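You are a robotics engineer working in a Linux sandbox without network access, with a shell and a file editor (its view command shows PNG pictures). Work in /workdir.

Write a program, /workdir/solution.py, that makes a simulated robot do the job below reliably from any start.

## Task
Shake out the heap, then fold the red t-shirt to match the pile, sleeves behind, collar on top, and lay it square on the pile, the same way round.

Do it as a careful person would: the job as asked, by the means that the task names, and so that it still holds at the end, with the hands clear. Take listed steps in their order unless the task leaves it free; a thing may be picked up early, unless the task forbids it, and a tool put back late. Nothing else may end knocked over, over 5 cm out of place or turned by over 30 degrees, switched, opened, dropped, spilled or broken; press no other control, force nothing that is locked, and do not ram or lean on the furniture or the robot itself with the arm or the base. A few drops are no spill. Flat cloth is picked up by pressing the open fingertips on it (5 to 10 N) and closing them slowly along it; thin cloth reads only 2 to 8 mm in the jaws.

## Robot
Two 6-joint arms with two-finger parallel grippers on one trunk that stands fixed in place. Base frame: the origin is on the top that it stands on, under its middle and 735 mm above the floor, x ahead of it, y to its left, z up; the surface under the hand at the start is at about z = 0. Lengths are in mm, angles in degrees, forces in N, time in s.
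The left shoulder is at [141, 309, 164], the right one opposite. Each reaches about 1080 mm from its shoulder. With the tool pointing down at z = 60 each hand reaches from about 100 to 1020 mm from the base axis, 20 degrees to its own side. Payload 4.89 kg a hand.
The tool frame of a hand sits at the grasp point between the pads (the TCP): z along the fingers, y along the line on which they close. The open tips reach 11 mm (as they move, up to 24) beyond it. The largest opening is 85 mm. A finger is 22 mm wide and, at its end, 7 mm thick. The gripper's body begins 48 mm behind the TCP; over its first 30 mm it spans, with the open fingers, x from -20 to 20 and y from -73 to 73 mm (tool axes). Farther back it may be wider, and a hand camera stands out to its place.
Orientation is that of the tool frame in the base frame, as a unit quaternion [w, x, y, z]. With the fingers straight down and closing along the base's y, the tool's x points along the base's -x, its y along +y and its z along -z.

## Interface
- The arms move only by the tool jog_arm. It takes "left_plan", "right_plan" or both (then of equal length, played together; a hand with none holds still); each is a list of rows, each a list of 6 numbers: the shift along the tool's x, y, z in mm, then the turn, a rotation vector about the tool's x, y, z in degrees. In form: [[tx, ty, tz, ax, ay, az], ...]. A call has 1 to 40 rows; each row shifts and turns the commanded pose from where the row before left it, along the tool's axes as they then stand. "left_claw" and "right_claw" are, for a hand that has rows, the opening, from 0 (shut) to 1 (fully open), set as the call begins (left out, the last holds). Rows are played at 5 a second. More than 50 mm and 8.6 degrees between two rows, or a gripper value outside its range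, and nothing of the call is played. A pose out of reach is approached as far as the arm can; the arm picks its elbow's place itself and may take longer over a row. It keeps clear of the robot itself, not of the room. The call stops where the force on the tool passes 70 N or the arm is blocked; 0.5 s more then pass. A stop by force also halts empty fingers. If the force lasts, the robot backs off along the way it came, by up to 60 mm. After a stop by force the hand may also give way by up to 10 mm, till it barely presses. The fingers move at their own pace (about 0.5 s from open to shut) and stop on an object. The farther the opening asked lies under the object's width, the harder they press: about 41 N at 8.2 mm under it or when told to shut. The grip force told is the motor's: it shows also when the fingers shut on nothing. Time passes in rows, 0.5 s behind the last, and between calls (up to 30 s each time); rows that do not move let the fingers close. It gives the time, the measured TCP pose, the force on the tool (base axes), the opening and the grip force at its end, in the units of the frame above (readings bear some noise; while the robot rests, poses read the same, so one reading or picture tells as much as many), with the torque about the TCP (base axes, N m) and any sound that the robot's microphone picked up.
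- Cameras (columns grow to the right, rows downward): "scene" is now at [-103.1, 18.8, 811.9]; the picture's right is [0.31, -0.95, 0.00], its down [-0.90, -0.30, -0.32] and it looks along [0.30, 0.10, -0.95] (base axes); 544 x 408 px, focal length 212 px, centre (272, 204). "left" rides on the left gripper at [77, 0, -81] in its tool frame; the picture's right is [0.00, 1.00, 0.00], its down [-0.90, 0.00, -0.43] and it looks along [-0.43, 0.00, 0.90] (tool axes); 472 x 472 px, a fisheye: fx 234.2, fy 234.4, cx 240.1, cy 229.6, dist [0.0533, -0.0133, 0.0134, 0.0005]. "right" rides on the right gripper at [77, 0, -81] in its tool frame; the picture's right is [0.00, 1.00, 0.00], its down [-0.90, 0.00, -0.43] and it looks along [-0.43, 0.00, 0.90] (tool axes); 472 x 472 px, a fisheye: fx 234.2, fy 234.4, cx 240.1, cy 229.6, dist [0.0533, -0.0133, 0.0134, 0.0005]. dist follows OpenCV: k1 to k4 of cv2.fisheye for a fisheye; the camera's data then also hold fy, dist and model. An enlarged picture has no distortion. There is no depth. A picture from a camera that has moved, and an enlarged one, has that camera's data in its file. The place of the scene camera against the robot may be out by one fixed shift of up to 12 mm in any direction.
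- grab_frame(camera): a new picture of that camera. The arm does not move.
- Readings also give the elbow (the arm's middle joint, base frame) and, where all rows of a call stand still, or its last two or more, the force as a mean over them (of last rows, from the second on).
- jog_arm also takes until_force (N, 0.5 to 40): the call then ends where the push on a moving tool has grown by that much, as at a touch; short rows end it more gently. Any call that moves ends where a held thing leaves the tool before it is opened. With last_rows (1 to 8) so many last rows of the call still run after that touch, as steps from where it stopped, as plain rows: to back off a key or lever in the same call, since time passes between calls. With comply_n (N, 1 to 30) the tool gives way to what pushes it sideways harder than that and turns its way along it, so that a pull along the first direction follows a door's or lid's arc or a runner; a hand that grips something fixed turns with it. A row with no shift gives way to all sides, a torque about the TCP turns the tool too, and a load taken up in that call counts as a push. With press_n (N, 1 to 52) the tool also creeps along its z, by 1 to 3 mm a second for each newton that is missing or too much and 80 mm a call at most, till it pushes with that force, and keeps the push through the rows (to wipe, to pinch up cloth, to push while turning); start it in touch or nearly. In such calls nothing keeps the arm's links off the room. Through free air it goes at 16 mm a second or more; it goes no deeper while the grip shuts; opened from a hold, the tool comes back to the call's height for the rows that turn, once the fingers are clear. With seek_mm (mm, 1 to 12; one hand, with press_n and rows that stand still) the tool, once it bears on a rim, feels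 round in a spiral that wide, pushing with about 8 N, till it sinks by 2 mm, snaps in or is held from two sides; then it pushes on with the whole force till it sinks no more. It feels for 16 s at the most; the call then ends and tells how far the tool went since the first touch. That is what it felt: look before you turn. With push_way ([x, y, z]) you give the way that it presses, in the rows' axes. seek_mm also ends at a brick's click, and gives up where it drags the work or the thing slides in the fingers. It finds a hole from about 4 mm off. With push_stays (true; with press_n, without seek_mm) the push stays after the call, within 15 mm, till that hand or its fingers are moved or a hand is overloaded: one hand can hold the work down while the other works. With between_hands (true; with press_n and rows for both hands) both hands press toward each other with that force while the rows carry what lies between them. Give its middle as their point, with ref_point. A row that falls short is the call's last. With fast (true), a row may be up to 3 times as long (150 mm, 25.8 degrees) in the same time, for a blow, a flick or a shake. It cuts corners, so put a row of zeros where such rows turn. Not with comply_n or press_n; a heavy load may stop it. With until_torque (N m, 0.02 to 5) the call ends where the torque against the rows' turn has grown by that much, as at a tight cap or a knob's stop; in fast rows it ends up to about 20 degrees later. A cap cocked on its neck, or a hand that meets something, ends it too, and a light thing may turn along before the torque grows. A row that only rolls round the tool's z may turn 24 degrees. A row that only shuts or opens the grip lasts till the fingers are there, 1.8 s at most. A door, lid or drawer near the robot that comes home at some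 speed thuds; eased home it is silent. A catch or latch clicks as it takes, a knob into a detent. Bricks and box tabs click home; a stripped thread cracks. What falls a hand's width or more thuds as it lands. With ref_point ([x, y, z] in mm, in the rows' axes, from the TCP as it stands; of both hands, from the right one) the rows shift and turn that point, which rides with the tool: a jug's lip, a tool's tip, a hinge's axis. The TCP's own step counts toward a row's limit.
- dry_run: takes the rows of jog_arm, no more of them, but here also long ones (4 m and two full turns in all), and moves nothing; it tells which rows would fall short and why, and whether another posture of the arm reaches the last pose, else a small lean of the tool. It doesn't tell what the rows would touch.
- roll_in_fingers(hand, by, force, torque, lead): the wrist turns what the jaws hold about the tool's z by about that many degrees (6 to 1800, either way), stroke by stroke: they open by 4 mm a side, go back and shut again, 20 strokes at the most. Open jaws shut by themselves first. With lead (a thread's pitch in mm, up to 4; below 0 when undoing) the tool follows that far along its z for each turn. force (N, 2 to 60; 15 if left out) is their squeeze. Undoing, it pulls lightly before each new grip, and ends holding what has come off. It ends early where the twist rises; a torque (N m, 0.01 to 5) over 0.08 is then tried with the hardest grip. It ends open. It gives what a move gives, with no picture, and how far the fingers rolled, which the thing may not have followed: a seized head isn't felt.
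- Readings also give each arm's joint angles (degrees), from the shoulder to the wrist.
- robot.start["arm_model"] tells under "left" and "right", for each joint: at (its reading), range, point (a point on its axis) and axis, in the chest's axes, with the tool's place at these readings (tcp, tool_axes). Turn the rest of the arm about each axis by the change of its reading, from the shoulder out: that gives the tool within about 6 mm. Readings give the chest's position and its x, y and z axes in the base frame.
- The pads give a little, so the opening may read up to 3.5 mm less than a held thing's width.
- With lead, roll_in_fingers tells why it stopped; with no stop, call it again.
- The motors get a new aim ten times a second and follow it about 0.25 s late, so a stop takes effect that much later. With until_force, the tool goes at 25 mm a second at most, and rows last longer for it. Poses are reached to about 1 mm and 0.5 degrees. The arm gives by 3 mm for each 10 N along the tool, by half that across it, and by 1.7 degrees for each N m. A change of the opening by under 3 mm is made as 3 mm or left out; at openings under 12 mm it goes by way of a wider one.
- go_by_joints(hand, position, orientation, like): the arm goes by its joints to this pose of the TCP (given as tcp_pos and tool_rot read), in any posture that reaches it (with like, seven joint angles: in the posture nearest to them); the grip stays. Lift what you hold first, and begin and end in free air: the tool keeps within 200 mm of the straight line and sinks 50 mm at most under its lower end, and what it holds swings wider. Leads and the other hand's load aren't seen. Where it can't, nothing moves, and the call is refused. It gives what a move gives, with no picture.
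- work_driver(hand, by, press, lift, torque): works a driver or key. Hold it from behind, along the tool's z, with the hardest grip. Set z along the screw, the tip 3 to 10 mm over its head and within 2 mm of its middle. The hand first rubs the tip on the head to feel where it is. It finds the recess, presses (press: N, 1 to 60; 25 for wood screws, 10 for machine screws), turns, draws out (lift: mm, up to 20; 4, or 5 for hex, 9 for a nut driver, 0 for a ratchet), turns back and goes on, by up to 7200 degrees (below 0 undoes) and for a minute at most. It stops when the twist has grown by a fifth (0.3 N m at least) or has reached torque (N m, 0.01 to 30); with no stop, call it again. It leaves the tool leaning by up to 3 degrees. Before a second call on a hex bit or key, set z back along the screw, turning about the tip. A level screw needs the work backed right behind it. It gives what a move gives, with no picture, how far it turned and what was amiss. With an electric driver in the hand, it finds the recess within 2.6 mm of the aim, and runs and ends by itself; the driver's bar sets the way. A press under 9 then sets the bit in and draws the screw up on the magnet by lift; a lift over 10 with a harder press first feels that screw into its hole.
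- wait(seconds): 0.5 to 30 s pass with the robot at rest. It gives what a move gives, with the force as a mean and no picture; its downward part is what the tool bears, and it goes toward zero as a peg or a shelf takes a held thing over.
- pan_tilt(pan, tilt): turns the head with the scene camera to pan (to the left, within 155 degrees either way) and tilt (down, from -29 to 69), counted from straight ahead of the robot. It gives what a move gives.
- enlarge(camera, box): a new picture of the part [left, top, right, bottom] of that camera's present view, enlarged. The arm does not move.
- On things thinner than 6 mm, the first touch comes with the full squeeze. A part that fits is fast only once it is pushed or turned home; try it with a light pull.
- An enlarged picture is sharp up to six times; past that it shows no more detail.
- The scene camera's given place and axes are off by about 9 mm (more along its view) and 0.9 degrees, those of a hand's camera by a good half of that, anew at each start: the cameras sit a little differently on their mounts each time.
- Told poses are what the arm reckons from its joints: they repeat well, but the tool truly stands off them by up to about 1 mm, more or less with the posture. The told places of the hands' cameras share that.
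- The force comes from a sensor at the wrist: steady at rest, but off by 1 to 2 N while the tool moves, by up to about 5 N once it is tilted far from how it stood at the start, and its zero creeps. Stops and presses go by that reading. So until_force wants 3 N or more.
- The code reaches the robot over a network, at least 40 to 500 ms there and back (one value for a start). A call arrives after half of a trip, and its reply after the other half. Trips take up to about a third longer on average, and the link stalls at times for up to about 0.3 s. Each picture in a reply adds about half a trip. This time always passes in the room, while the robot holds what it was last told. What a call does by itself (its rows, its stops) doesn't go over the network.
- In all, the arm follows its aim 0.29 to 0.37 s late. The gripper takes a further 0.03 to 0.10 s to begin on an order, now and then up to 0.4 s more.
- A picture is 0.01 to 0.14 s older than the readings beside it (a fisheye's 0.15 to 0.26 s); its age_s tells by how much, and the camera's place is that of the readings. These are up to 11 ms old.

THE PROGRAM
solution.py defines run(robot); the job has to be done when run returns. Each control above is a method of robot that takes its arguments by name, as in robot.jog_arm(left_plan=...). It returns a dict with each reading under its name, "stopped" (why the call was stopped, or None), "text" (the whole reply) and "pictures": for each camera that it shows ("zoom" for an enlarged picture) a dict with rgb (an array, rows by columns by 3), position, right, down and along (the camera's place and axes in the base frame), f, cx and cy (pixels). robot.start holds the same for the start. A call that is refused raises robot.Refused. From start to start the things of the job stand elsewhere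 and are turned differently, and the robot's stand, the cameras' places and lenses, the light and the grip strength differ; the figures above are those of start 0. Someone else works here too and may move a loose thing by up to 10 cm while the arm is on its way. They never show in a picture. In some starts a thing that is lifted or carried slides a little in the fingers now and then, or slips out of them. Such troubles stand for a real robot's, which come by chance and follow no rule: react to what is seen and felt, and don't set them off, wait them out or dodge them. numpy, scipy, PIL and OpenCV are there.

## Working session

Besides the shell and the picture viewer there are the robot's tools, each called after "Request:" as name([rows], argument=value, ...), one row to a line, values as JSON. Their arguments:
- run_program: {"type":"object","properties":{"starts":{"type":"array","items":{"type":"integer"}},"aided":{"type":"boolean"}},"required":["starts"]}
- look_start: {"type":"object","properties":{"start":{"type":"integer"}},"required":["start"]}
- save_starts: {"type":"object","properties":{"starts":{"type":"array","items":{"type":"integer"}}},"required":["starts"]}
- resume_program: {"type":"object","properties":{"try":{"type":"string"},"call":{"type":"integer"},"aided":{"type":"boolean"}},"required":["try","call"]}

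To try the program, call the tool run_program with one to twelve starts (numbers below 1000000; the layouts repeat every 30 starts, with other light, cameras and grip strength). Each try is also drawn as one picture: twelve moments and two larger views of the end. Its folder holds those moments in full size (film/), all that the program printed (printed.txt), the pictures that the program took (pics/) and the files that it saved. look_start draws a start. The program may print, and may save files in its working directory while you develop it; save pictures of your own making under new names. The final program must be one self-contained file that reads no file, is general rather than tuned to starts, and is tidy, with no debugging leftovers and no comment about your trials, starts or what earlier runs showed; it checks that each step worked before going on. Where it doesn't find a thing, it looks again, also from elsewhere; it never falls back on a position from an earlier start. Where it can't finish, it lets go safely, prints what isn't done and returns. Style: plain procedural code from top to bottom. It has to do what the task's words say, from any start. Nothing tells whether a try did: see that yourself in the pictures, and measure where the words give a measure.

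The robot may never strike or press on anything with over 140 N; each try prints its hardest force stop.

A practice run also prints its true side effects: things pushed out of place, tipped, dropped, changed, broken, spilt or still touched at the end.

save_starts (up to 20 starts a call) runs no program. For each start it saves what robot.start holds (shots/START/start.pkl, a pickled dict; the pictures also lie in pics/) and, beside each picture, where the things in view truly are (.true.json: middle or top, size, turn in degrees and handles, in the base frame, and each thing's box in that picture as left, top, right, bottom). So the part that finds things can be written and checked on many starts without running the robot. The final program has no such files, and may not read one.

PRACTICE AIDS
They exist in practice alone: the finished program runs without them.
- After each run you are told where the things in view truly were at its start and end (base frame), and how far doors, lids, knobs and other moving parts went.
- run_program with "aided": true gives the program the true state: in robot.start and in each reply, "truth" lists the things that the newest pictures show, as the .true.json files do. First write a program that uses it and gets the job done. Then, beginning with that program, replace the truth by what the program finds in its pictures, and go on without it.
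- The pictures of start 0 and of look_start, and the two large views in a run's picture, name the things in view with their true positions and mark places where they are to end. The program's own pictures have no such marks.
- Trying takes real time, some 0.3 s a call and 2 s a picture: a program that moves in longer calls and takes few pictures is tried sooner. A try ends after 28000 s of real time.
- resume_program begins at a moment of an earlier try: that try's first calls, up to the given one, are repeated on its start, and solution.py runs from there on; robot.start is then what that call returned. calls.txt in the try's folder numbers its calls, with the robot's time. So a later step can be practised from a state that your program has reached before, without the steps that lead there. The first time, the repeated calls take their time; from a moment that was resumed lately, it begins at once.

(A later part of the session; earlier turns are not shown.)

Request:
run_program(starts=[4,5,6,7,8,9,10,11,12,13,14,15], aided=true)

```text
start 4: the program ran to its end; ended at 186 s after 115 calls; force stops 1, the hardest at 70 N; side effects: none; picture: runs/017_start4/film.png
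truly, at the start (base frame, mm): red t-shirt middle [123.0, 129.0, 32.0], its own corners (two of the hem, then the upper outer ends) [[44.0, 125.0, 1.0], [116.0, 134.0, 1.0], [172.0, 31.0, 1.0], [68.0, 206.0, 1.0]], the middle of its top edge [207.0, 107.0, 5.0], 21% lying open; folded cream t-shirt middle [384.0, 213.0, 41.0], turned 81.0 degrees; folded blue t-shirt middle [387.0, 226.0, 20.0], turned 78.0 degrees; linen board middle [386.0, 217.0, 5.0], turned 79.0 degrees
truly, at the end (base frame, mm): red t-shirt middle [400.0, -165.0, 5.0], its own corners (two of the hem, then the upper outer ends) [[171.0, -309.0, 14.0], [191.0, -18.0, 12.0], [507.0, 53.0, 8.0], [499.0, -372.0, 27.0]], the middle of its top edge [598.0, -173.0, 2.0], 94% lying open; folded cream t-shirt middle [383.0, 217.0, 41.0], turned 84.0 degrees; folded blue t-shirt middle [386.0, 230.0, 20.0], turned 81.0 degrees; linen board middle [385.0, 221.0, 5.0], turned 82.0 degrees
[2s/7] edge 621.0
[8s/19]   pile size [220. 186.]
[8s/19] pile [386.  218.3 -10. ] [([384.0, 213.0, 41.0], -9.0)]
[10s/33] view 1 area 294 front False open 0.21 top 111.0
[10s/34] hang_by_one
[16s/116]   pinched r:[171, 32, 4] Fz12.1 w2.9 g25.7
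[31s/408]   release r:[411, -598, 14] Fz0.1 w2.9 g26.2
[36s/458] view 2 area 780 front False open 0.53 top 42.0
[36s/458] hang_by_two
[36s/460]   not in reach
[46s/529]   pinched l:[510, -138, 4] Fz10.3 w3.6 g26.0 r:[285, -347, 4] Fz11.6 w3.1 g24.4
[60s/803]   span 444 [[399.0, 57.0, 476.0], [407.0, -18.0, 212.0], [410.0, -345.0, 186.0], [367.0, -256.0, 338.0]]
[69s/929]   release l:[562, 41, 10] Fz1.3 w3.6 g25.8 r:[563, -402, 10] Fz0.1 w3.1 g23.8
[74s/969] view 3 area 1080 front False open 0.72 top 28.0
[74s/969] hang_by_hem
[83s/1031]   pinched l:[566, 34, 5] Fz12.3 w2.4 g25.7 r:[347, -25, 3] Fz8.6 w2.9 g26.1
[93s/1178]   span 294 [[424.0, -19.0, 474.0], [417.0, -336.0, 475.0], [385.0, -338.0, 158.0], [406.0, -22.0, 130.0]]
[102s/1291]   release l:[214, -24, 7] Fz3.0 w2.4 g26.1 r:[213, -318, 7] Fz1.4 w2.9 g25.7
[107s/1327] view 4 area 1328 front True open 0.87 top 34.0
[107s/1327] hang_by_hem
[120s/1441]   pinched l:[214, -46, 3] Fz10.3 w5.2 g7.4 r:[213, -311, 7] Fz8.3 w2.9 g25.5
[126s/1522]   span 278 [[419.0, -17.0, 485.0], [412.0, -323.0, 468.0], [407.0, -336.0, 156.0], [425.0, -16.0, 140.0]]
[127s/1544]   not in reach
[136s/1647]   release l:[526, -54, 8] Fz0.2 w3.6 g4.1 r:[257, -127, 8] Fz2.1 w2.4 g26.0
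[143s/1692] view 5 area 1239 front True open 0.81 top 37.0
[143s/1692] hang_by_hem
[155s/1809]   pinched l:[254, -120, 3] Fz9.7 w6.0 g3.5 r:[528, -51, 3] Fz8.3 w3.6 g25.6
[162s/1911]   span 299 [[421.0, -330.0, 482.0], [420.0, -11.0, 481.0], [459.0, -1.0, 166.0], [430.0, -337.0, 150.0]]
[171s/2019]   release l:[214, -19, 5] Fz2.2 w3.1 g26.2 r:[214, -318, 7] Fz4.0 w3.6 g25.8
[177s/2063] view 6 area 1415 front False open 0.93 top 38.0
[177s/2063] flat [ 178.2 -168.     0.3]
[177s/2063] fold_side
[184s/2094] put_down
[184s/2094]   release l:[483, 49, 5] Fz3.8 w1.6 g25.5 r:[205, -20, 3] Fz4.5 w2.4 g25.6
not done: stopped in row 1 (left hand): the force on the tool passed its limit at 70 N (the readings are from after the stop); the commanded pose is now the measured one

start 5: the program ran to its end; ended at 221 s after 136 calls; force stops 0; side effects: none; picture: runs/017_start5/film.png
truly, at the start (base frame, mm): red t-shirt middle [123.0, 129.0, 32.0], its own corners (two of the hem, then the upper outer ends) [[44.0, 125.0, 1.0], [116.0, 134.0, 1.0], [172.0, 31.0, 1.0], [68.0, 206.0, 1.0]], the middle of its top edge [207.0, 107.0, 5.0], 21% lying open; folded cream t-shirt middle [423.0, 260.0, 41.0], turned 96.0 degrees; folded blue t-shirt middle [420.0, 265.0, 20.0], turned 93.0 degrees; linen board middle [423.0, 265.0, 5.0], turned 94.0 degrees
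truly, at the end (base frame, mm): red t-shirt middle [414.0, -153.0, 9.0], its own corners (two of the hem, then the upper outer ends) [[195.0, -193.0, 11.0], [198.0, -149.0, 17.0], [491.0, -98.0, 25.0], [497.0, -183.0, 29.0]], the middle of its top edge [554.0, -156.0, 1.0], 49% lying open; folded cream t-shirt middle [423.0, 260.0, 41.0], turned 96.0 degrees
 45.0
[38s/422] hang_by_two
[38s/424]   not in reach
[47s/485]   pinched l:[542, -156, 6] Fz11.1 w2.9 g39.9 r:[294, -340, 4] Fz15.4 w2.4 g40.0
[58s/728]   span 347 [[400.0, 32.0, 477.0], [444.0, 13.0, 225.0], [428.0, -321.0, 165.0], [357.0, -272.0, 297.0]]
[67s/858]   release l:[553, 14, 8] Fz1.5 w2.4 g39.4 r:[552, -335, 8] Fz0.3 w1.9 g39.9
[73s/907] view 3 area 793 front False open 0.54 top 41.0
[73s/907] hang_by_two
trying again: the cloth is not in the fingers
[82s/970] put_down
[82s/970]   release l:[275, -320, 4] Fz10.8 w3.2 g39.7 r:[541, -335, 5] Fz12.0 w0.0 g32.7
[90s/1049] view 4 area 842 front False open 0.56 top 40.0
[90s/1049] hang_by_two
[99s/1089]   pinched l:[269, -321, 3] Fz8.5 w3.2 g39.7 r:[548, -338, 5] Fz14.3 w1.6 g39.9
[110s/1244]   span 319 [[371.0, -244.0, 39.0], [349.0, -46.0, 144.0], [399.0, -7.0, 468.0], [451.0, -354.0, 270.0]]
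[119s/1363]   release l:[554, 0, 10] Fz0.1 w3.2 g39.9 r:[552, -320, 8] Fz1.4 w1.6 g39.8
[124s/1398] view 5 area 1230 front False open 0.8 top 29.0
[124s/1398] hang_by_two
[132s/1440]   pinched l:[567, -39, 4] Fz11.8 w3.5 g39.9 r:[524, -337, 3] Fz11.4 w3.2 g40.4
[142s/1603]   span 341 [[361.0, -244.0, 70.0], [352.0, -39.0, 158.0], [401.0, 12.0, 487.0], [396.0, -378.0, 300.0]]
[151s/1762]   release l:[554, 11, 8] Fz1.1 w3.5 g40.1 r:[554, -329, 10] Fz0.7 w3.2 g39.9
[157s/1801] view 6 area 1263 front False open 0.83 top 30.0
[157s/1801] hang_by_hem
[165s/1838]   pinched l:[261, -14, 4] Fz11.8 w2.4 g39.6 r:[167, -245, 5] Fz12.3 w1.9 g39.8
[171s/1903]   span 250 [[413.0, -301.0, 472.0], [423.0, -28.0, 484.0], [446.0, 34.0, 129.0], [382.0, -313.0, 120.0]]
[180s/1993]   release l:[204, -36, 7] Fz0.8 w2.4 g39.9 r:[205, -288, 7] Fz0.8 w1.9 g40.3
[185s/2023] view 7 area 1285 front False open 0.84 top 37.0
[185s/2024] flat [ 186.4 -163.6    2.4]
[185s/2024] fold_side
[194s/2086]   pinched l:[487, 17, 7] Fz17.2 w4.5 g40.6 r:[208, -20, 3] Fz6.9 w2.4 g40.3
[196s/2122]   release l:[487, -107, 10] Fz5.7 w4.0 g39.2 r:[210, -127, 12] Fz0.2 w1.9 g39.9
[203s/2172] view 8 area 1034 front False open 0.68 top 37.0
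[203s/2172] fold_side
[203s/2174]   not in reach
[211s/2213]   pinched l:[501, -333, 6] Fz13.9 w2.9 g39.9 r:[220, -307, 6] Fz8.3 w2.4 g39.8
[213s/2227]   release l:[492, -179, 11] Fz0.7 w2.4 g39.5 r:[212, -197, 14] Fz-0.5 w2.4 g40.0
[218s/2242] view 9 area 736 front False open 0.49 top 37.0
[218s/2242] fold_hem
[218s/2242]   not in reach
[218s/2242] put_down
[218s/2242]   release 
not done: the cloth is out of reach there

start 6: the program ran to its end; ended at 304 s after 188 calls; force stops 0; side effects: none; picture: runs/017_start6/film.png
truly, at the start (base frame, mm): red t-shirt middle [123.0, 129.0, 32.0], its own corners (two of the hem, then the upper outer ends) [[44.0, 125.0, 1.0], [116.0, 134.0, 1.0], [172.0, 31.0, 1.0], [68.0, 206.0, 1.0]], the middle of its top edge [207.0, 107.0, 5.0], 21% lying open; folded cream t-shirt middle [353.0, 308.0, 41.0], turned 100.0 degrees; folded blue t-shirt middle [351.0, 310.0, 20.0], turned 98.0 degrees; linen board middle [354.0, 313.0, 5.0], turned 99.0 degrees
truly, at the end (base frame, mm): red t-shirt middle [400.0, -157.0, 8.0], its own corners (two of the hem, then the upper outer ends) [[306.0, 12.0, 41.0], [545.0, 24.0, 6.0], [569.0, -323.0, 9.0], [267.0, -162.0, 1.0]], the middle of its top edge [344.0, -331.0, 2.0], 80% lying open
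]   release l:[559, 21, 9] Fz1.2 w1.6 g21.1 r:[559, -341, 9] Fz0.9 w2.6 g20.7
[108s/1265] view 4 area 1272 front True open 0.83 top 36.0
[108s/1265] hang_by_hem
[116s/1306]   pinched l:[307, 49, 4] Fz13.5 w2.9 g20.5 r:[556, 20, 4] Fz8.3 w2.6 g20.2
[122s/1394]   span 266 [[434.0, -300.0, 477.0], [423.0, -11.0, 470.0], [446.0, 4.0, 126.0], [454.0, -326.0, 121.0]]
[131s/1480]   release l:[211, -29, 8] Fz3.0 w2.6 g21.0 r:[210, -294, 7] Fz1.0 w2.6 g20.8
[136s/1525] view 5 area 1270 front False open 0.82 top 36.0
[136s/1525] hang_by_two
[146s/1602]   pinched l:[283, -305, 6] Fz15.1 w3.8 g20.9 r:[529, -334, 4] Fz12.0 w6.7 g14.3
[156s/1778]   span 261 [[431.0, -81.0, 437.0], [447.0, -13.0, 172.0], [415.0, -196.0, 51.0], [403.0, -287.0, 471.0]]
[165s/1903]   release l:[559, -30, 10] Fz1.9 w3.8 g20.6 r:[558, -291, 8] Fz1.9 w5.1 g20.8
[170s/1945] view 6 area 1240 front True open 0.8 top 30.0
[170s/1945] hang_by_two
[179s/1998]   pinched l:[570, -36, 6] Fz13.4 w3.2 g20.9 r:[590, -284, 4] Fz13.0 w4.5 g21.3
[189s/2117]   span 273 [[433.0, -71.0, 430.0], [419.0, 19.0, 172.0], [409.0, -169.0, 51.0], [400.0, -302.0, 470.0]]
[198s/2205]   release l:[560, -25, 10] Fz0.9 w3.2 g21.3 r:[559, -299, 8] Fz0.9 w4.5 g20.7
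[203s/2222] view 7 area 1231 front True open 0.8 top 25.0
[203s/2222] hang_by_two
[210s/2237]   pinched l:[561, -36, 6] Fz15.1 w5.1 g21.2 r:[568, -292, 3] Fz9.7 w4.5 g20.6
[220s/2284]   span 269 [[420.0, -74.0, 428.0], [418.0, 45.0, 189.0], [401.0, -156.0, 55.0], [401.0, -299.0, 471.0]]
[228s/2396]   release l:[558, -24, 8] Fz1.9 w4.8 g21.0 r:[558, -294, 7] Fz0.2 w4.5 g20.4
[234s/2439] view 8 area 1223 front True open 0.79 top 32.0
[234s/2439] hang_by_two
[242s/2492]   pinched l:[561, -25, 5] Fz13.5 w4.8 g20.9 r:[568, -287, 3] Fz11.0 w4.5 g20.9
[252s/2673]   span 287 [[414.0, -69.0, 427.0], [424.0, 35.0, 185.0], [378.0, -151.0, 61.0], [402.0, -306.0, 472.0]]
[261s/2823]   release l:[559, -15, 9] Fz0.5 w4.8 g20.5 r:[560, -303, 10] Fz0.6 w4.5 g20.6
[266s/2861] view 9 area 1205 front True open 0.78 top 33.0
[266s/2861] hang_by_two
[275s/2912]   pinched l:[346, 66, 4] Fz22.0 w3.2 g20.6 r:[165, -133, 3] Fz34.1 w2.9 g20.5
[287s/3077]   span 364 [[325.0, -26.0, 227.0], [397.0, 26.0, 457.0], [399.0, -344.0, 467.0], [448.0, -165.0, 47.0]]
[296s/3208]   release l:[561, 21, 9] Fz0.1 w3.2 g20.8 r:[560, -340, 9] Fz0.6 w2.6 g20.7
[301s/3247] view 10 area 1245 front False open 0.8 top 52.0
[301s/3247] put_down
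[301s/3247]   release 
not done: the shirt would not come to lie flat

start 7: the program ran to its end; ended at 155 s after 92 calls; force stops 0; side effects: none; picture: runs/017_start7/film.png
truly, at the start (base frame, mm): red t-shirt middle [117.0, 111.0, 32.0], its own corners (two of the hem, then the upper outer ends) [[196.0, 115.0, 1.0], [124.0, 106.0, 1.0], [68.0, 209.0, 1.0], [172.0, 34.0, 1.0]], the middle of its top edge [33.0, 133.0, 5.0], 21% lying open; folded cream t-shirt middle [419.0, 290.0, 41.0], turned 111.0 degrees; folded blue t-shirt middle [416.0, 297.0, 20.0], turned 109.0 degrees; linen board middle [418.0, 295.0, 5.0], turned 110.0 degrees
truly, at the end (base frame, mm): red t-shirt middle [407.0, -157.0, 9.0], its own corners (two of the hem, then the upper outer ends) [[186.0, -205.0, 17.0], [202.0, -139.0, 6.0], [491.0, -113.0, 23.0], [499.0, -201.0, 29.0]], the middle of its top edge [605.0, -171.0, 10.0], 51% lying open; folded cream t-shirt middle [419.0, 290.0, 41.0], turned 111.0 degrees
[3s/8] edge 619.0
[8s/20]   pile size [221. 186.]
[10s/25]   pile size [221. 186.]
[10s/25] pile [418.  291.5  21. ] [([419.0, 290.0, 41.0], 21.0)]
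[13s/41] view 1 area 303 front False open 0.21 top 111.0
[13s/42] hang_by_one
[13s/44]   not in reach
[25s/242]   pinched r:[178, 27, 5] Fz15.4 w2.9 g10.9
[40s/568]   release r:[408, -600, 15] Fz0.5 w2.9 g10.7
[46s/607] view 2 area 689 front False open 0.46 top 42.0
[46s/607] hang_by_two
[60s/766]   pinched l:[421, -131, 3] Fz8.8 w3.6 g5.5 r:[301, -318, 4] Fz2.5 w1.9 g33.1
[76s/1006]   span 388 [[393.0, -6.0, 180.0], [399.0, 48.0, 469.0], [370.0, -255.0, 303.0], [404.0, -337.0, 155.0]]
[85s/1142]   release l:[558, 34, 8] Fz1.4 w3.6 g5.9 r:[559, -351, 8] Fz1.0 w1.9 g33.0
[90s/1189] view 3 area 1106 front False open 0.73 top 36.0
[90s/1189] hang_by_hem
[98s/1236]   pinched l:[550, 40, 4] Fz12.3 w3.1 g32.9 r:[292, -11, 3] Fz10.1 w2.9 g32.6
[105s/1341]   span 278 [[418.0, -307.0, 475.0], [419.0, -18.0, 472.0], [414.0, -3.0, 132.0], [397.0, -333.0, 134.0]]
[114s/1455]   release l:[210, -20, 8] Fz2.8 w2.9 g32.8 r:[210, -299, 7] Fz0.8 w2.4 g32.9
[119s/1492] view 4 area 1300 front False open 0.85 top 32.0
[119s/1492] flat [ 192.5 -160.1   -0.5]
[119s/1492] fold_side
[128s/1538]   pinched l:[501, 7, 5] Fz13.9 w2.4 g32.6 r:[220, -17, 4] Fz3.9 w2.9 g33.2
[130s/1559]   release l:[497, -122, 10] Fz2.1 w2.4 g32.8 r:[219, -125, 12] Fz0.2 w2.9 g33.3
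[136s/1593] view 5 area 1060 front False open 0.69 top 37.0
[136s/1593] fold_side
[136s/1594]   not in reach
[144s/1657]   pinched l:[497, -344, 5] Fz10.6 w3.1 g32.9 r:[219, -297, 5] Fz18.4 w2.4 g32.5
[147s/1713]   release l:[496, -193, 12] Fz2.2 w3.1 g32.6 r:[217, -203, 13] Fz-0.3 w2.4 g32.5
[152s/1755] view 6 area 775 front False open 0.51 top 39.0
[152s/1755] fold_hem
[152s/1757]   not in reach
[152s/1757] put_down
[152s/1757]   release 
not done: the cloth is out of reach there

start 8: the program ran to its end; ended at 161 s after 97 calls; force stops 0; side effects: none; picture: runs/017_start8/film.png
truly, at the start (base frame, mm): red t-shirt middle [117.0, 111.0, 32.0], its own corners (two of the hem, then the upper outer ends) [[196.0, 115.0, 1.0], [124.0, 106.0, 1.0], [68.0, 209.0, 1.0], [172.0, 34.0, 1.0]], the middle of its top edge [33.0, 133.0, 5.0], 21% lying open; folded cream t-shirt middle [439.0, 182.0, 41.0], turned 99.0 degrees; folded blue t-shirt middle [437.0, 185.0, 20.0], turned 96.0 degrees; linen board middle [439.0, 187.0, 5.0], turned 97.0 degrees
truly, at the end (base frame, mm): red t-shirt middle [417.0, -236.0, 7.0], its own corners (two of the hem, then the upper outer ends) [[185.0, -348.0, 2.0], [206.0, -189.0, 19.0], [494.0, -175.0, 17.0], [488.0, -385.0, 1.0]], the middle of its top edge [608.0, -228.0, 4.0], 71% lying open; folded cream t-shirt middle [439.0, 182.0, 41.0], turned 99.0 degrees
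[3s/8] edge 624.0
[9s/21]   pile size [215. 181.]
[11s/28]   pile size [217. 182.]
[11s/28] pile [449.4 185.    8.7] [([439.0, 182.0, 41.0], 9.0)]
[14s/43] view 1 area 288 front False open 0.21 top 111.0
[14s/44] hang_by_one
[14s/45]   not in reach
[21s/124]   pinched r:[187, 29, 6] Fz15.0 w1.9 g39.2
[36s/410]   release r:[409, -602, 16] Fz0.0 w2.5 g38.8
[42s/455] view 2 area 624 front False open 0.44 top 36.0
[42s/456] hang_by_two
[50s/506]   pinched l:[438, -134, 4] Fz9.5 w1.9 g39.1 r:[415, -599, 3] Fz16.5 w3.1 g38.7
[62s/719]   span 478 [[427.0, -186.0, 291.0], [400.0, 49.0, 476.0], [382.0, -105.0, 157.0], [400.0, -448.0, 468.0]]
[70s/837]   release l:[564, 14, 9] Fz0.2 w1.9 g38.8 r:[564, -465, 8] Fz0.3 w3.1 g38.9
[75s/876] view 3 area 1037 front True open 0.71 top 31.0
[75s/876] hang_by_two
[84s/950]   pinched l:[572, 6, 3] Fz12.4 w3.7 g38.8 r:[280, -121, 4] Fz3.9 w3.1 g33.1
[94s/1142]   span 359 [[362.0, -1.0, 206.0], [399.0, -21.0, 472.0], [395.0, -404.0, 475.0], [404.0, -244.0, 48.0]]
[103s/1264]   release l:[564, -9, 8] Fz0.6 w3.7 g38.1 r:[564, -367, 10] Fz0.7 w2.8 g33.3
[108s/1311] view 4 area 1283 front False open 0.87 top 38.0
[108s/1312] hang_by_hem
[117s/1374]   pinched l:[580, -24, 5] Fz11.1 w3.7 g39.0 r:[332, 18, 3] Fz13.5 w3.7 g38.7
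[124s/1479]   span 264 [[411.0, -360.0, 473.0], [424.0, -67.0, 488.0], [419.0, -39.0, 126.0], [402.0, -389.0, 142.0]]
[133s/1563]   release l:[217, -66, 6] Fz2.6 w3.1 g39.2 r:[216, -330, 8] Fz4.8 w3.7 g38.4
[139s/1621] view 5 area 1308 front False open 0.89 top 32.0
[139s/1621] flat [ 211.  -205.1   -2.8]
[139s/1621] fold_side
[149s/1715]   pinched l:[525, -38, 6] Fz14.9 w3.1 g39.1 r:[244, -68, 3] Fz5.0 w3.1 g38.6
[151s/1767]   release l:[516, -191, 10] Fz2.7 w2.8 g39.2 r:[238, -166, 12] Fz0.4 w3.1 g38.7
[157s/1811] view 6 area 1035 front False open 0.71 top 36.0
[157s/1811] fold_side
[157s/1813]   not in reach
[157s/1815]   not in reach
[157s/1815] put_down
[157s/1815]   release 
not done: the cloth is out of reach there

start 9: the program ran to its end; ended at 17 s after 12 calls; force stops 0; side effects: none; picture: runs/017_start9/film.png
truly, at the start (base frame, mm): red t-shirt middle [123.0, 129.0, 32.0], its own corners (two of the hem, then the upper outer ends) [[44.0, 125.0, 1.0], [116.0, 134.0, 1.0], [172.0, 31.0, 1.0], [68.0, 206.0, 1.0]], the middle of its top edge [207.0, 107.0, 5.0], 21% lying open; folded cream t-shirt middle [460.0, 284.0, 41.0], turned 90.0 degrees; folded blue t-shirt middle [461.0, 294.0, 20.0], turned 87.0 degrees; linen board middle [462.0, 289.0, 5.0], turned 89.0 degrees
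truly, at the end (base frame, mm): red t-shirt middle [123.0, 129.0, 32.0], its own corners (two of the hem, then the upper outer ends) [[44.0, 125.0, 1.0], [116.0, 134.0, 1.0], [172.0, 31.0, 1.0], [68.0, 206.0, 1.0]], the middle of its top edge [207.0, 107.0, 5.0], 21% lying open
[2s/7] edge 623.0
[8s/19]   pile size [251. 132.]
[13s/31]   pile size [217. 183.]
[14s/38]   pile size [251. 130.]
[14s/38] put_down
[14s/38]   release 
not done: the pile is not to be found

start 10: the program ran to its end; ended at 326 s after 162 calls; force stops 0; side effects: none; picture: runs/017_start10/film.png
truly, at the start (base frame, mm): red t-shirt middle [117.0, 111.0, 32.0], its own corners (two of the hem, then the upper outer ends) [[196.0, 115.0, 1.0], [124.0, 106.0, 1.0], [68.0, 209.0, 1.0], [172.0, 34.0, 1.0]], the middle of its top edge [33.0, 133.0, 5.0], 21% lying open; folded cream t-shirt middle [373.0, 273.0, 41.0], turned 95.0 degrees; folded blue t-shirt middle [371.0, 279.0, 20.0], turned 93.0 degrees; linen board middle [373.0, 279.0, 5.0], turned 94.0 degrees
truly, at the end (base frame, mm): red t-shirt middle [407.0, -156.0, 9.0], its own corners (two of the hem, then the upper outer ends) [[177.0, -211.0, 20.0], [194.0, -103.0, 26.0], [495.0, -150.0, 16.0], [462.0, -225.0, 24.0]], the middle of its top edge [609.0, -163.0, 2.0], 54% lying open
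/1215]   span 262 [[403.0, -286.0, 464.0], [405.0, -24.0, 466.0], [478.0, -27.0, 174.0], [364.0, -297.0, 156.0]]
[115s/1347]   release l:[211, -30, 7] Fz1.1 w3.7 g24.9 r:[212, -292, 7] Fz4.0 w2.3 g25.1
[121s/1414] view 4 area 1158 front False open 0.78 top 45.0
[121s/1415] hang_by_two
[133s/1484]   pinched l:[476, 5, 4] Fz10.0 w3.7 g24.6 r:[189, -48, 4] Fz2.7 w4.4 g25.3
[144s/1641]   span 304 [[427.0, -399.0, 224.0], [395.0, -342.0, 481.0], [392.0, 7.0, 472.0], [392.0, -159.0, 33.0]]
[154s/1795]   release l:[560, -5, 9] Fz1.3 w3.2 g24.1 r:[557, -311, 7] Fz1.5 w3.9 g24.8
[160s/1849] view 5 area 1312 front True open 0.9 top 29.0
[160s/1850] hang_by_hem
[173s/1896]   pinched l:[555, -344, 7] Fz5.1 w2.1 g24.7 r:[355, -405, 5] Fz3.7 w1.6 g24.8
[180s/1980]   span 224 [[422.0, -285.0, 479.0], [425.0, -33.0, 476.0], [424.0, -5.0, 114.0], [444.0, -297.0, 117.0]]
[190s/2068]   release l:[213, -52, 7] Fz6.3 w2.1 g24.8 r:[211, -273, 7] Fz3.7 w1.6 g25.6
[198s/2127] view 6 area 1063 front False open 0.71 top 45.0
[198s/2127] hang_by_hem
[214s/2213]   pinched l:[226, -66, 4] Fz12.2 w5.3 g16.0 r:[232, -276, 7] Fz12.1 w6.9 g3.0
[220s/2245]   span 232 [[418.0, -285.0, 469.0], [415.0, -28.0, 489.0], [440.0, -1.0, 130.0], [430.0, -290.0, 135.0]]
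[230s/2287]   release l:[214, -43, 5] Fz2.6 w5.3 g15.5 r:[213, -276, 8] Fz4.6 w2.8 g24.2
[237s/2320] view 7 area 1207 front False open 0.81 top 34.0
[237s/2320] hang_by_hem
[253s/2449]   pinched l:[210, -45, 4] Fz13.2 w8.1 g7.9 r:[215, -272, 7] Fz12.8 w7.1 g4.7
[261s/2576]   span 249 [[420.0, -291.0, 470.0], [414.0, -15.0, 485.0], [393.0, 35.0, 133.0], [361.0, -281.0, 145.0]]
[271s/2720]   release l:[212, -36, 6] Fz2.7 w6.9 g4.6 r:[210, -283, 9] Fz3.8 w3.2 g24.8
[277s/2778] view 8 area 1278 front False open 0.87 top 32.0
[277s/2779] flat [ 190.4 -154.2   -1. ]
[277s/2779] fold_side
[293s/2927]   pinched l:[500, 32, 4] Fz13.1 w4.8 g5.1 r:[219, -27, 4] Fz6.4 w3.9 g24.3
[296s/2976]   release l:[495, -139, 11] Fz1.2 w2.8 g24.6 r:[217, -103, 12] Fz1.6 w3.7 g24.9
[302s/3027] view 9 area 989 front False open 0.67 top 38.0
[302s/3027] fold_side
[302s/3028]   not in reach
[312s/3082]   pinched l:[494, -329, 4] Fz11.4 w2.1 g25.1 r:[217, -276, 7] Fz12.3 w2.8 g24.9
[315s/3127]   release l:[494, -201, 11] Fz0.8 w2.1 g25.1 r:[214, -212, 12] Fz3.4 w2.8 g24.1
[321s/3189] view 10 area 794 front False open 0.54 top 36.0
[321s/3189] fold_hem
[321s/3191]   not in reach
[321s/3191] put_down
[321s/3191]   release 
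not done: the cloth is out of reach there

start 11: the program ran to its end; ended at 185 s after 112 calls; force stops 0; side effects: none; picture: runs/017_start11/film.png
truly, at the start (base frame, mm): red t-shirt middle [117.0, 111.0, 32.0], its own corners (two of the hem, then the upper outer ends) [[196.0, 115.0, 1.0], [124.0, 106.0, 1.0], [68.0, 209.0, 1.0], [172.0, 34.0, 1.0]], the middle of its top edge [33.0, 133.0, 5.0], 21% lying open; folded cream t-shirt middle [402.0, 284.0, 41.0], turned 96.0 degrees; folded blue t-shirt middle [400.0, 288.0, 20.0], turned 94.0 degrees; linen board middle [403.0, 289.0, 5.0], turned 95.0 degrees
truly, at the end (base frame, mm): red t-shirt middle [416.0, -157.0, 9.0], its own corners (two of the hem, then the upper outer ends) [[194.0, -211.0, 15.0], [201.0, -137.0, 10.0], [492.0, -108.0, 19.0], [507.0, -232.0, 25.0]], the middle of its top edge [596.0, -165.0, 2.0], 52% lying open; folded cream t-shirt middle [402.0, 284.0, 41.0], turned 96.0 degrees
[2s/6] edge 617.0
[7s/18]   pile size [220. 184.]
[9s/23]   pile size [220. 186.]
[9s/23] pile [399.5 286.8   6.7] [([402.0, 284.0, 41.0], 6.0)]
[12s/39] view 1 area 302 front False open 0.21 top 111.0
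[12s/40] hang_by_one
[12s/42]   not in reach
[24s/226]   pinched r:[176, 30, 5] Fz15.9 w2.3 g11.6
[40s/486]   release r:[410, -599, 14] Fz0.1 w2.3 g11.4
[45s/523] view 2 area 827 front True open 0.55 top 51.0
[45s/523] hang_by_two
[45s/526]   not in reach
[54s/569]   pinched l:[502, -157, 3] Fz6.4 w2.9 g26.6 r:[264, -340, 5] Fz8.7 w2.1 g26.8
[70s/809]   span 465 [[392.0, -10.0, 200.0], [400.0, 83.0, 469.0], [382.0, -234.0, 351.0], [419.0, -309.0, 171.0]]
[78s/936]   release l:[558, 73, 9] Fz-0.6 w2.9 g26.7 r:[558, -394, 12] Fz0.3 w2.1 g27.3
[84s/983] view 3 area 1145 front False open 0.75 top 24.0
[84s/983] hang_by_hem
[92s/1033]   pinched l:[544, 85, 3] Fz11.7 w2.9 g26.8 r:[294, -1, 3] Fz9.9 w2.3 g26.3
[100s/1130]   span 288 [[418.0, -304.0, 473.0], [421.0, -14.0, 491.0], [417.0, -7.0, 131.0], [382.0, -311.0, 126.0]]
[109s/1244]   release l:[209, -15, 6] Fz0.2 w2.3 g26.6 r:[208, -302, 8] Fz0.9 w2.3 g26.6
[114s/1279] view 4 area 1246 front False open 0.81 top 43.0
[114s/1279] hang_by_hem
[123s/1318]   pinched l:[202, -23, 3] Fz11.8 w2.3 g26.9 r:[207, -297, 7] Fz10.9 w3.1 g26.9
[130s/1399]   span 287 [[422.0, -302.0, 474.0], [421.0, -16.0, 490.0], [432.0, 0.0, 133.0], [397.0, -309.0, 128.0]]
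[139s/1481]   release l:[210, -14, 6] Fz0.9 w2.3 g26.8 r:[211, -303, 6] Fz5.3 w3.1 g27.3
[145s/1515] view 5 area 1284 front False open 0.84 top 34.0
[145s/1515] flat [ 190.5 -157.9    0. ]
[145s/1515] fold_side
[153s/1567]   pinched l:[497, 2, 4] Fz10.7 w2.3 g26.7 r:[218, -7, 3] Fz14.2 w2.9 g27.0
[156s/1614]   release l:[494, -107, 12] Fz-0.1 w2.3 g26.9 r:[216, -129, 13] Fz-0.2 w2.9 g26.6
[161s/1652] view 6 area 1070 front False open 0.7 top 35.0
[161s/1652] fold_side
[161s/1654]   not in reach
[169s/1710]   pinched l:[497, -323, 6] Fz13.4 w3.6 g27.0 r:[218, -291, 5] Fz13.5 w2.1 g26.8
[172s/1767]   release l:[495, -204, 10] Fz2.1 w3.6 g26.8 r:[215, -204, 13] Fz-0.4 w2.1 g27.5
[182s/1875] view 7 area 796 front False open 0.52 top 49.0
[182s/1875] fold_hem
[182s/1876]   not in reach
[182s/1876] put_down
[182s/1876]   release 
not done: the cloth is out of reach there

start 12: the program ran to its end; ended at 17 s after 12 calls; force stops 0; side effects: none; picture: runs/017_start12/film.png
truly, at the start (base frame, mm): red t-shirt middle [117.0, 111.0, 32.0], its own corners (two of the hem, then the upper outer ends) [[196.0, 115.0, 1.0], [124.0, 106.0, 1.0], [68.0, 209.0, 1.0], [172.0, 34.0, 1.0]], the middle of its top edge [33.0, 133.0, 5.0], 21% lying open; folded cream t-shirt middle [367.0, 298.0, 41.0], turned 106.0 degrees; folded blue t-shirt middle [365.0, 301.0, 20.0], turned 103.0 degrees; linen board middle [367.0, 303.0, 5.0], turned 105.0 degrees
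truly, at the end (base frame, mm): red t-shirt middle [117.0, 111.0, 32.0], its own corners (two of the hem, then the upper outer ends) [[196.0, 115.0, 1.0], [124.0, 106.0, 1.0], [68.0, 209.0, 1.0], [172.0, 34.0, 1.0]], the middle of its top edge [33.0, 133.0, 5.0], 21% lying open; folded cream t-shirt middle [367.0, 298.0, 41.0], turned 106.0 degrees
[3s/8] edge 621.0
[9s/21]   pile size [249. 142.]
[10s/26]   pile size [245. 155.]
[12s/31]   pile size [246. 158.]
[14s/37]   pile size [246. 153.]
[14s/37] put_down
[14s/37]   release 
not done: the pile is not to be found

start 13: the program ran to its end; ended at 17 s after 12 calls; force stops 0; side effects: none; picture: runs/017_start13/film.png
truly, at the start (base frame, mm): red t-shirt middle [123.0, 129.0, 32.0], its own corners (two of the hem, then the upper outer ends) [[44.0, 125.0, 1.0], [116.0, 134.0, 1.0], [172.0, 31.0, 1.0], [68.0, 206.0, 1.0]], the middle of its top edge [207.0, 107.0, 5.0], 21% lying open; folded cream t-shirt middle [394.0, 254.0, 41.0], turned 92.0 degrees; folded blue t-shirt middle [394.0, 262.0, 20.0], turned 89.0 degrees; linen board middle [395.0, 259.0, 5.0], turned 91.0 degrees
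truly, at the end (base frame, mm): red t-shirt middle [123.0, 129.0, 32.0], its own corners (two of the hem, then the upper outer ends) [[44.0, 125.0, 1.0], [116.0, 134.0, 1.0], [172.0, 31.0, 1.0], [68.0, 206.0, 1.0]], the middle of its top edge [207.0, 107.0, 5.0], 21% lying open; folded cream t-shirt middle [394.0, 254.0, 41.0], turned 92.0 degrees
[3s/8] edge 627.0
[8s/20]   pile size [262. 131.]
[12s/30]   pile size [223. 193.]
[14s/37] put_down
[14s/37]   release 
not done: the pile is not to be found

start 14: the program ran to its end; ended at 336 s after 177 calls; force stops 0; side effects: none; picture: runs/017_start14/film.png
truly, at the start (base frame, mm): red t-shirt middle [117.0, 111.0, 32.0], its own corners (two of the hem, then the upper outer ends) [[196.0, 115.0, 1.0], [124.0, 106.0, 1.0], [68.0, 209.0, 1.0], [172.0, 34.0, 1.0]], the middle of its top edge [33.0, 133.0, 5.0], 21% lying open; folded cream t-shirt middle [407.0, 306.0, 41.0], turned 87.0 degrees; folded blue t-shirt middle [409.0, 317.0, 20.0], turned 84.0 degrees; linen board middle [409.0, 311.0, 5.0], turned 86.0 degrees
truly, at the end (base frame, mm): red t-shirt middle [479.0, -156.0, 13.0], its own corners (two of the hem, then the upper outer ends) [[567.0, -200.0, 14.0], [528.0, -112.0, 23.0], [546.0, -90.0, 5.0], [483.0, -170.0, 7.0]], the middle of its top edge [604.0, -165.0, 2.0], 32% lying open; folded cream t-shirt middle [407.0, 306.0, 41.0], turned 87.0 degrees
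the tool; the commanded pose is now the measured one
[123s/1379] put_down
[131s/1470]   release l:[459, 140, 409] Fz-0.1 w0.0 g20.7 r:[460, -191, 40] Fz1.2 w3.1 g26.1
[135s/1499] view 4 area 392 front False open 0.27 top 82.0
[135s/1499] hang_by_one
[144s/1552]   pinched r:[453, -354, 3] Fz14.9 w2.3 g25.3
[159s/1765]   release r:[408, -599, 15] Fz0.2 w2.3 g25.9
[164s/1797] view 5 area 663 front True open 0.46 top 45.0
[164s/1797] hang_by_two
[174s/1844]   pinched l:[335, -158, 2] Fz7.1 w3.1 g23.3 r:[411, -610, 1] Fz7.0 w2.3 g25.9
[186s/2004]   span 527 [[402.0, 121.0, 469.0], [437.0, -97.0, 306.0], [401.0, -418.0, 482.0], [407.0, -27.0, 184.0]]
[195s/2095]   release l:[569, 102, 9] Fz0.5 w3.1 g22.8 r:[567, -423, 7] Fz0.6 w2.3 g25.9
[201s/2137] view 6 area 1045 front False open 0.7 top 23.0
[201s/2138] hang_by_two
[210s/2179]   pinched l:[578, 105, 3] Fz7.4 w3.1 g26.1 r:[308, -30, 3] Fz7.1 w3.5 g18.0
[221s/2244]   span 343 [[399.0, 5.0, 469.0], [405.0, 17.0, 193.0], [435.0, -186.0, 33.0], [400.0, -338.0, 473.0]]
[230s/2282]   release l:[567, 13, 9] Fz0.2 w3.1 g25.9 r:[567, -331, 8] Fz2.0 w3.5 g17.4
[236s/2304] view 7 area 1287 front True open 0.85 top 43.0
[236s/2304] hang_by_hem
[252s/2433]   pinched l:[332, 29, 4] Fz10.1 w3.9 g8.1 r:[572, 4, 3] Fz6.2 w3.1 g10.6
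[259s/2551]   span 256 [[421.0, -292.0, 491.0], [429.0, -33.0, 470.0], [458.0, -43.0, 133.0], [365.0, -329.0, 156.0]]
[268s/2682]   release l:[220, -32, 7] Fz1.6 w3.9 g8.0 r:[220, -289, 7] Fz2.2 w3.1 g10.9
[274s/2745] view 8 area 1300 front False open 0.85 top 32.0
[274s/2745] flat [ 193.6 -160.5    0.5]
[274s/2745] fold_side
[287s/2895]   pinched l:[499, -2, 4] Fz10.9 w3.9 g26.1 r:[220, -23, 3] Fz13.8 w5.1 g4.9
[289s/2931]   release l:[497, -102, 12] Fz2.1 w3.5 g25.8 r:[219, -119, 12] Fz1.4 w2.3 g25.4
[295s/2967] view 9 area 1077 front False open 0.72 top 33.0
[295s/2967] fold_side
[295s/2969]   not in reach
[304s/3025]   pinched l:[502, -339, 3] Fz6.5 w2.7 g25.9 r:[223, -304, 5] Fz7.3 w2.0 g26.1
[306s/3066]   release l:[498, -187, 15] Fz-0.3 w2.7 g25.2 r:[219, -195, 14] Fz-1.2 w2.0 g26.3
[311s/3106] view 10 area 842 front False open 0.56 top 39.0
[311s/3106] fold_hem
[324s/3257]   pinched l:[203, -96, 6] Fz15.0 w2.7 g25.3 r:[206, -225, 6] Fz11.6 w6.2 g12.6
[327s/3328]   release l:[529, -92, 22] Fz1.1 w2.3 g26.3 r:[530, -224, 21] Fz-1.2 w4.3 g25.9
[333s/3377] view 11 area 459 front False open 0.32 top 46.0
[333s/3377] put_down
[333s/3377]   release 
not done: the folded shirt measures [238. 212.]

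start 15: the program ran to its end; ended at 180 s after 107 calls; force stops 0; side effects: none; picture: runs/017_start15/film.png
truly, at the start (base frame, mm): red t-shirt middle [117.0, 111.0, 32.0], its own corners (two of the hem, then the upper outer ends) [[196.0, 115.0, 1.0], [124.0, 106.0, 1.0], [68.0, 209.0, 1.0], [172.0, 34.0, 1.0]], the middle of its top edge [33.0, 133.0, 5.0], 21% lying open; folded cream t-shirt middle [401.0, 282.0, 41.0], turned 100.0 degrees; folded blue t-shirt middle [399.0, 283.0, 20.0], turned 98.0 degrees; linen board middle [402.0, 287.0, 5.0], turned 99.0 degrees
truly, at the end (base frame, mm): red t-shirt middle [397.0, -134.0, 9.0], its own corners (two of the hem, then the upper outer ends) [[188.0, -215.0, 9.0], [182.0, -75.0, 26.0], [486.0, -58.0, 22.0], [481.0, -170.0, 20.0]], the middle of its top edge [589.0, -112.0, 2.0], 53% lying open; folded cream t-shirt middle [401.0, 282.0, 41.0], turned 100.0 degrees
[2s/6] edge 610.0
[7s/17]   pile size [222. 186.]
[9s/22]   pile size [222. 187.]
[9s/22] pile [393.4 283.4  10.8] [([401.0, 282.0, 41.0], 10.0)]
[11s/36] view 1 area 304 front False open 0.21 top 111.0
[11s/36] hang_by_one
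[11s/39]   not in reach
[23s/257]   pinched r:[169, 27, 5] Fz18.4 w4.8 g5.4
[38s/548]   release r:[408, -597, 13] Fz0.6 w3.6 g2.8
[43s/586] view 2 area 687 front False open 0.46 top 45.0
[43s/586] hang_by_two
[57s/735]   pinched l:[481, -154, 3] Fz8.5 w3.1 g7.0 r:[295, -324, 3] Fz-2.5 w1.9 g21.4
[70s/949]   span 362 [[387.0, 2.0, 188.0], [401.0, 39.0, 461.0], [352.0, -158.0, 359.0], [413.0, -329.0, 163.0]]
[79s/1097]   release l:[550, 20, 9] Fz0.8 w3.1 g6.6 r:[549, -341, 8] Fz0.8 w1.9 g21.2
[84s/1147] view 3 area 984 front False open 0.65 top 36.0
[84s/1147] hang_by_hem
[92s/1193]   pinched l:[537, 31, 5] Fz12.0 w1.9 g21.2 r:[281, 5, 3] Fz11.7 w2.9 g21.7
[97s/1285]   span 260 [[420.0, -288.0, 482.0], [407.0, -51.0, 455.0], [389.0, -13.0, 107.0], [391.0, -315.0, 121.0]]
[106s/1394]   release l:[202, -31, 7] Fz1.2 w1.6 g21.7 r:[203, -290, 7] Fz5.4 w2.4 g22.0
[113s/1442] view 4 area 1214 front False open 0.78 top 37.0
[113s/1443] hang_by_hem
[126s/1538]   pinched l:[240, -38, 4] Fz13.9 w7.6 g4.9 r:[188, -286, 7] Fz14.5 w2.4 g21.3
[132s/1600]   span 269 [[421.0, -292.0, 472.0], [419.0, -26.0, 457.0], [423.0, 25.0, 160.0], [416.0, -299.0, 129.0]]
[141s/1725]   release l:[203, -29, 6] Fz4.3 w3.6 g22.2 r:[202, -293, 7] Fz3.1 w2.4 g21.2
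[147s/1779] view 5 area 1334 front False open 0.86 top 28.0
[147s/1779] flat [ 173.8 -154.     5.3]
[147s/1779] fold_side
[155s/1839]   pinched l:[462, 57, 5] Fz14.2 w2.4 g21.6 r:[188, -16, 4] Fz11.2 w1.9 g21.7
[157s/1880]   release l:[473, -98, 9] Fz0.2 w2.4 g22.2 r:[195, -109, 12] Fz0.1 w1.9 g21.6
[162s/1917] view 6 area 1066 front False open 0.7 top 39.0
[162s/1917] fold_side
[162s/1919]   not in reach
[170s/1970]   pinched l:[495, -302, 6] Fz14.6 w4.3 g21.5 r:[214, -284, 6] Fz5.7 w2.4 g22.1
[173s/2020]   release l:[479, -160, 11] Fz3.5 w4.3 g21.2 r:[202, -198, 12] Fz2.0 w2.4 g22.1
[178s/2054] view 7 area 806 front False open 0.53 top 39.0
[178s/2054] fold_hem
[178s/2054]   not in reach
[178s/2054] put_down
[178s/2054]   release 
not done: the cloth is out of reach there
```

```bash
cd /workdir; ls runs/017_start4; python3 dev/show.py runs/017_start{4,5,7,11}/view0[1-6].pkl -c 6 -s 0.5 -r 300
```

```text
calls.txt
film
film.png
pics
printed.txt
solution.py
view01.pkl
view02.pkl
view03.pkl
view04.pkl
view05.pkl
view06.pkl
```

View /tmp/t.png

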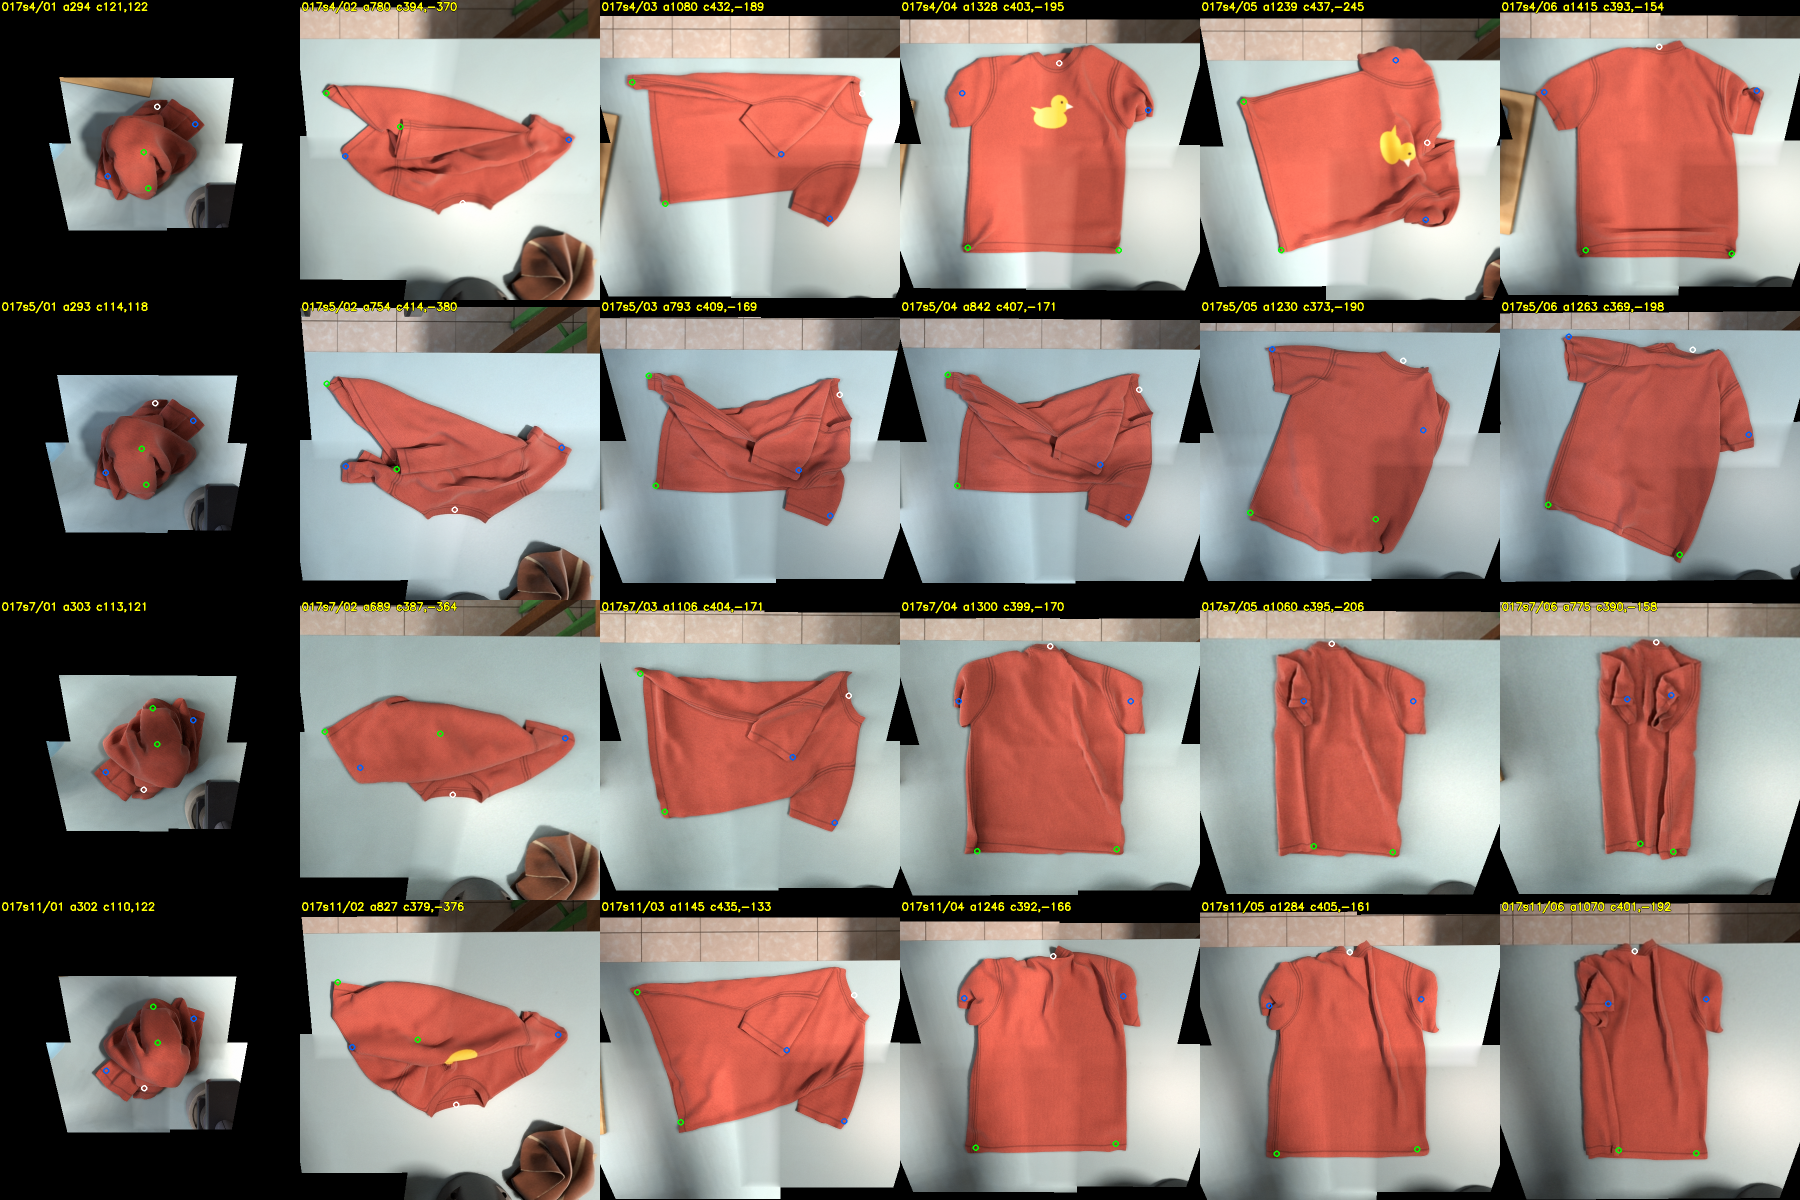

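```bash
cd /workdir; python3 dev/show.py runs/017_start6/view0[2-9].pkl runs/017_start6/view10.pkl runs/017_start10/view0[2-9].pkl runs/017_start10/view10.pkl runs/017_start8/view0[2-6].pkl runs/017_start15/view02.pkl  -c 6 -s 0.5 -r 300;  python3 dev/show.py runs/017_start14/view0[2-9].pkl runs/017_start14/view1[01].pkl runs/017_start15/view0[3-7].pkl runs/017_start5/view0[7-9].pkl runs/017_start11/view07.pkl  -c 6 -s 0.5 -r 300 -o /tmp/t2.png; head -30 runs/017_start14/printed.txt
```

```text
[3s/7] edge 628.0
[9s/20]   pile size [220. 182.]
[12s/27]   pile size [220. 184.]
[12s/27] pile [411.6 298.1  -4.2] [([407.0, 306.0, 41.0], -3.0)]
[15s/43] view 1 area 297 front False open 0.21 top 111.0
[15s/43] hang_by_one
[15s/45]   not in reach
[23s/112]   pinched r:[183, 22, 3] Fz12.0 w2.3 g26.3
[39s/374]   release r:[409, -599, 15] Fz0.6 w2.3 g26.0
[44s/418] view 2 area 668 front False open 0.44 top 47.0
[44s/419] hang_by_two
[44s/421]   not in reach
[55s/487]   pinched l:[453, -158, 3] Fz7.3 w2.0 g25.8 r:[307, -427, 5] Fz3.9 w3.1 g24.5
[72s/750]   span 455 [[428.0, -67.0, 227.0], [406.0, 79.0, 463.0], [346.0, -182.0, 269.0], [445.0, -385.0, 293.0]]
[80s/875]   release l:[569, 66, 9] Fz0.2 w2.0 g26.2 r:[568, -390, 9] Fz1.6 w3.1 g24.5
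[86s/921] view 3 area 867 front True open 0.58 top 28.0
[86s/921] hang_by_hem
[101s/1067]   pinched l:[568, 49, 3] Fz6.8 w4.7 g7.7 r:[353, -74, 3] Fz11.4 w3.5 g25.8
[108s/1172]   span 277 [[419.0, -289.0, 475.0], [408.0, -30.0, 471.0], [474.0, -39.0, 169.0], [370.0, -304.0, 132.0]]
trying again: stopped in row 12 (left hand): the held thing left the tool; the commanded pose is now the measured one
[123s/1379] put_down
[131s/1470]   release l:[459, 140, 409] Fz-0.1 w0.0 g20.7 r:[460, -191, 40] Fz1.2 w3.1 g26.1
[135s/1499] view 4 area 392 front False open 0.27 top 82.0
[135s/1499] hang_by_one
[144s/1552]   pinched r:[453, -354, 3] Fz14.9 w2.3 g25.3
[159s/1765]   release r:[408, -599, 15] Fz0.2 w2.3 g25.9
[164s/1797] view 5 area 663 front True open 0.46 top 45.0
[164s/1797] hang_by_two
[174s/1844]   pinched l:[335, -158, 2] Fz7.1 w3.1 g23.3 r:[411, -610, 1] Fz7.0 w2.3 g25.9
[186s/2004]   span 527 [[402.0, 121.0, 469.0], [437.0, -97.0, 306.0], [401.0, -418.0, 482.0], [407.0, -27.0, 184.0]]
```

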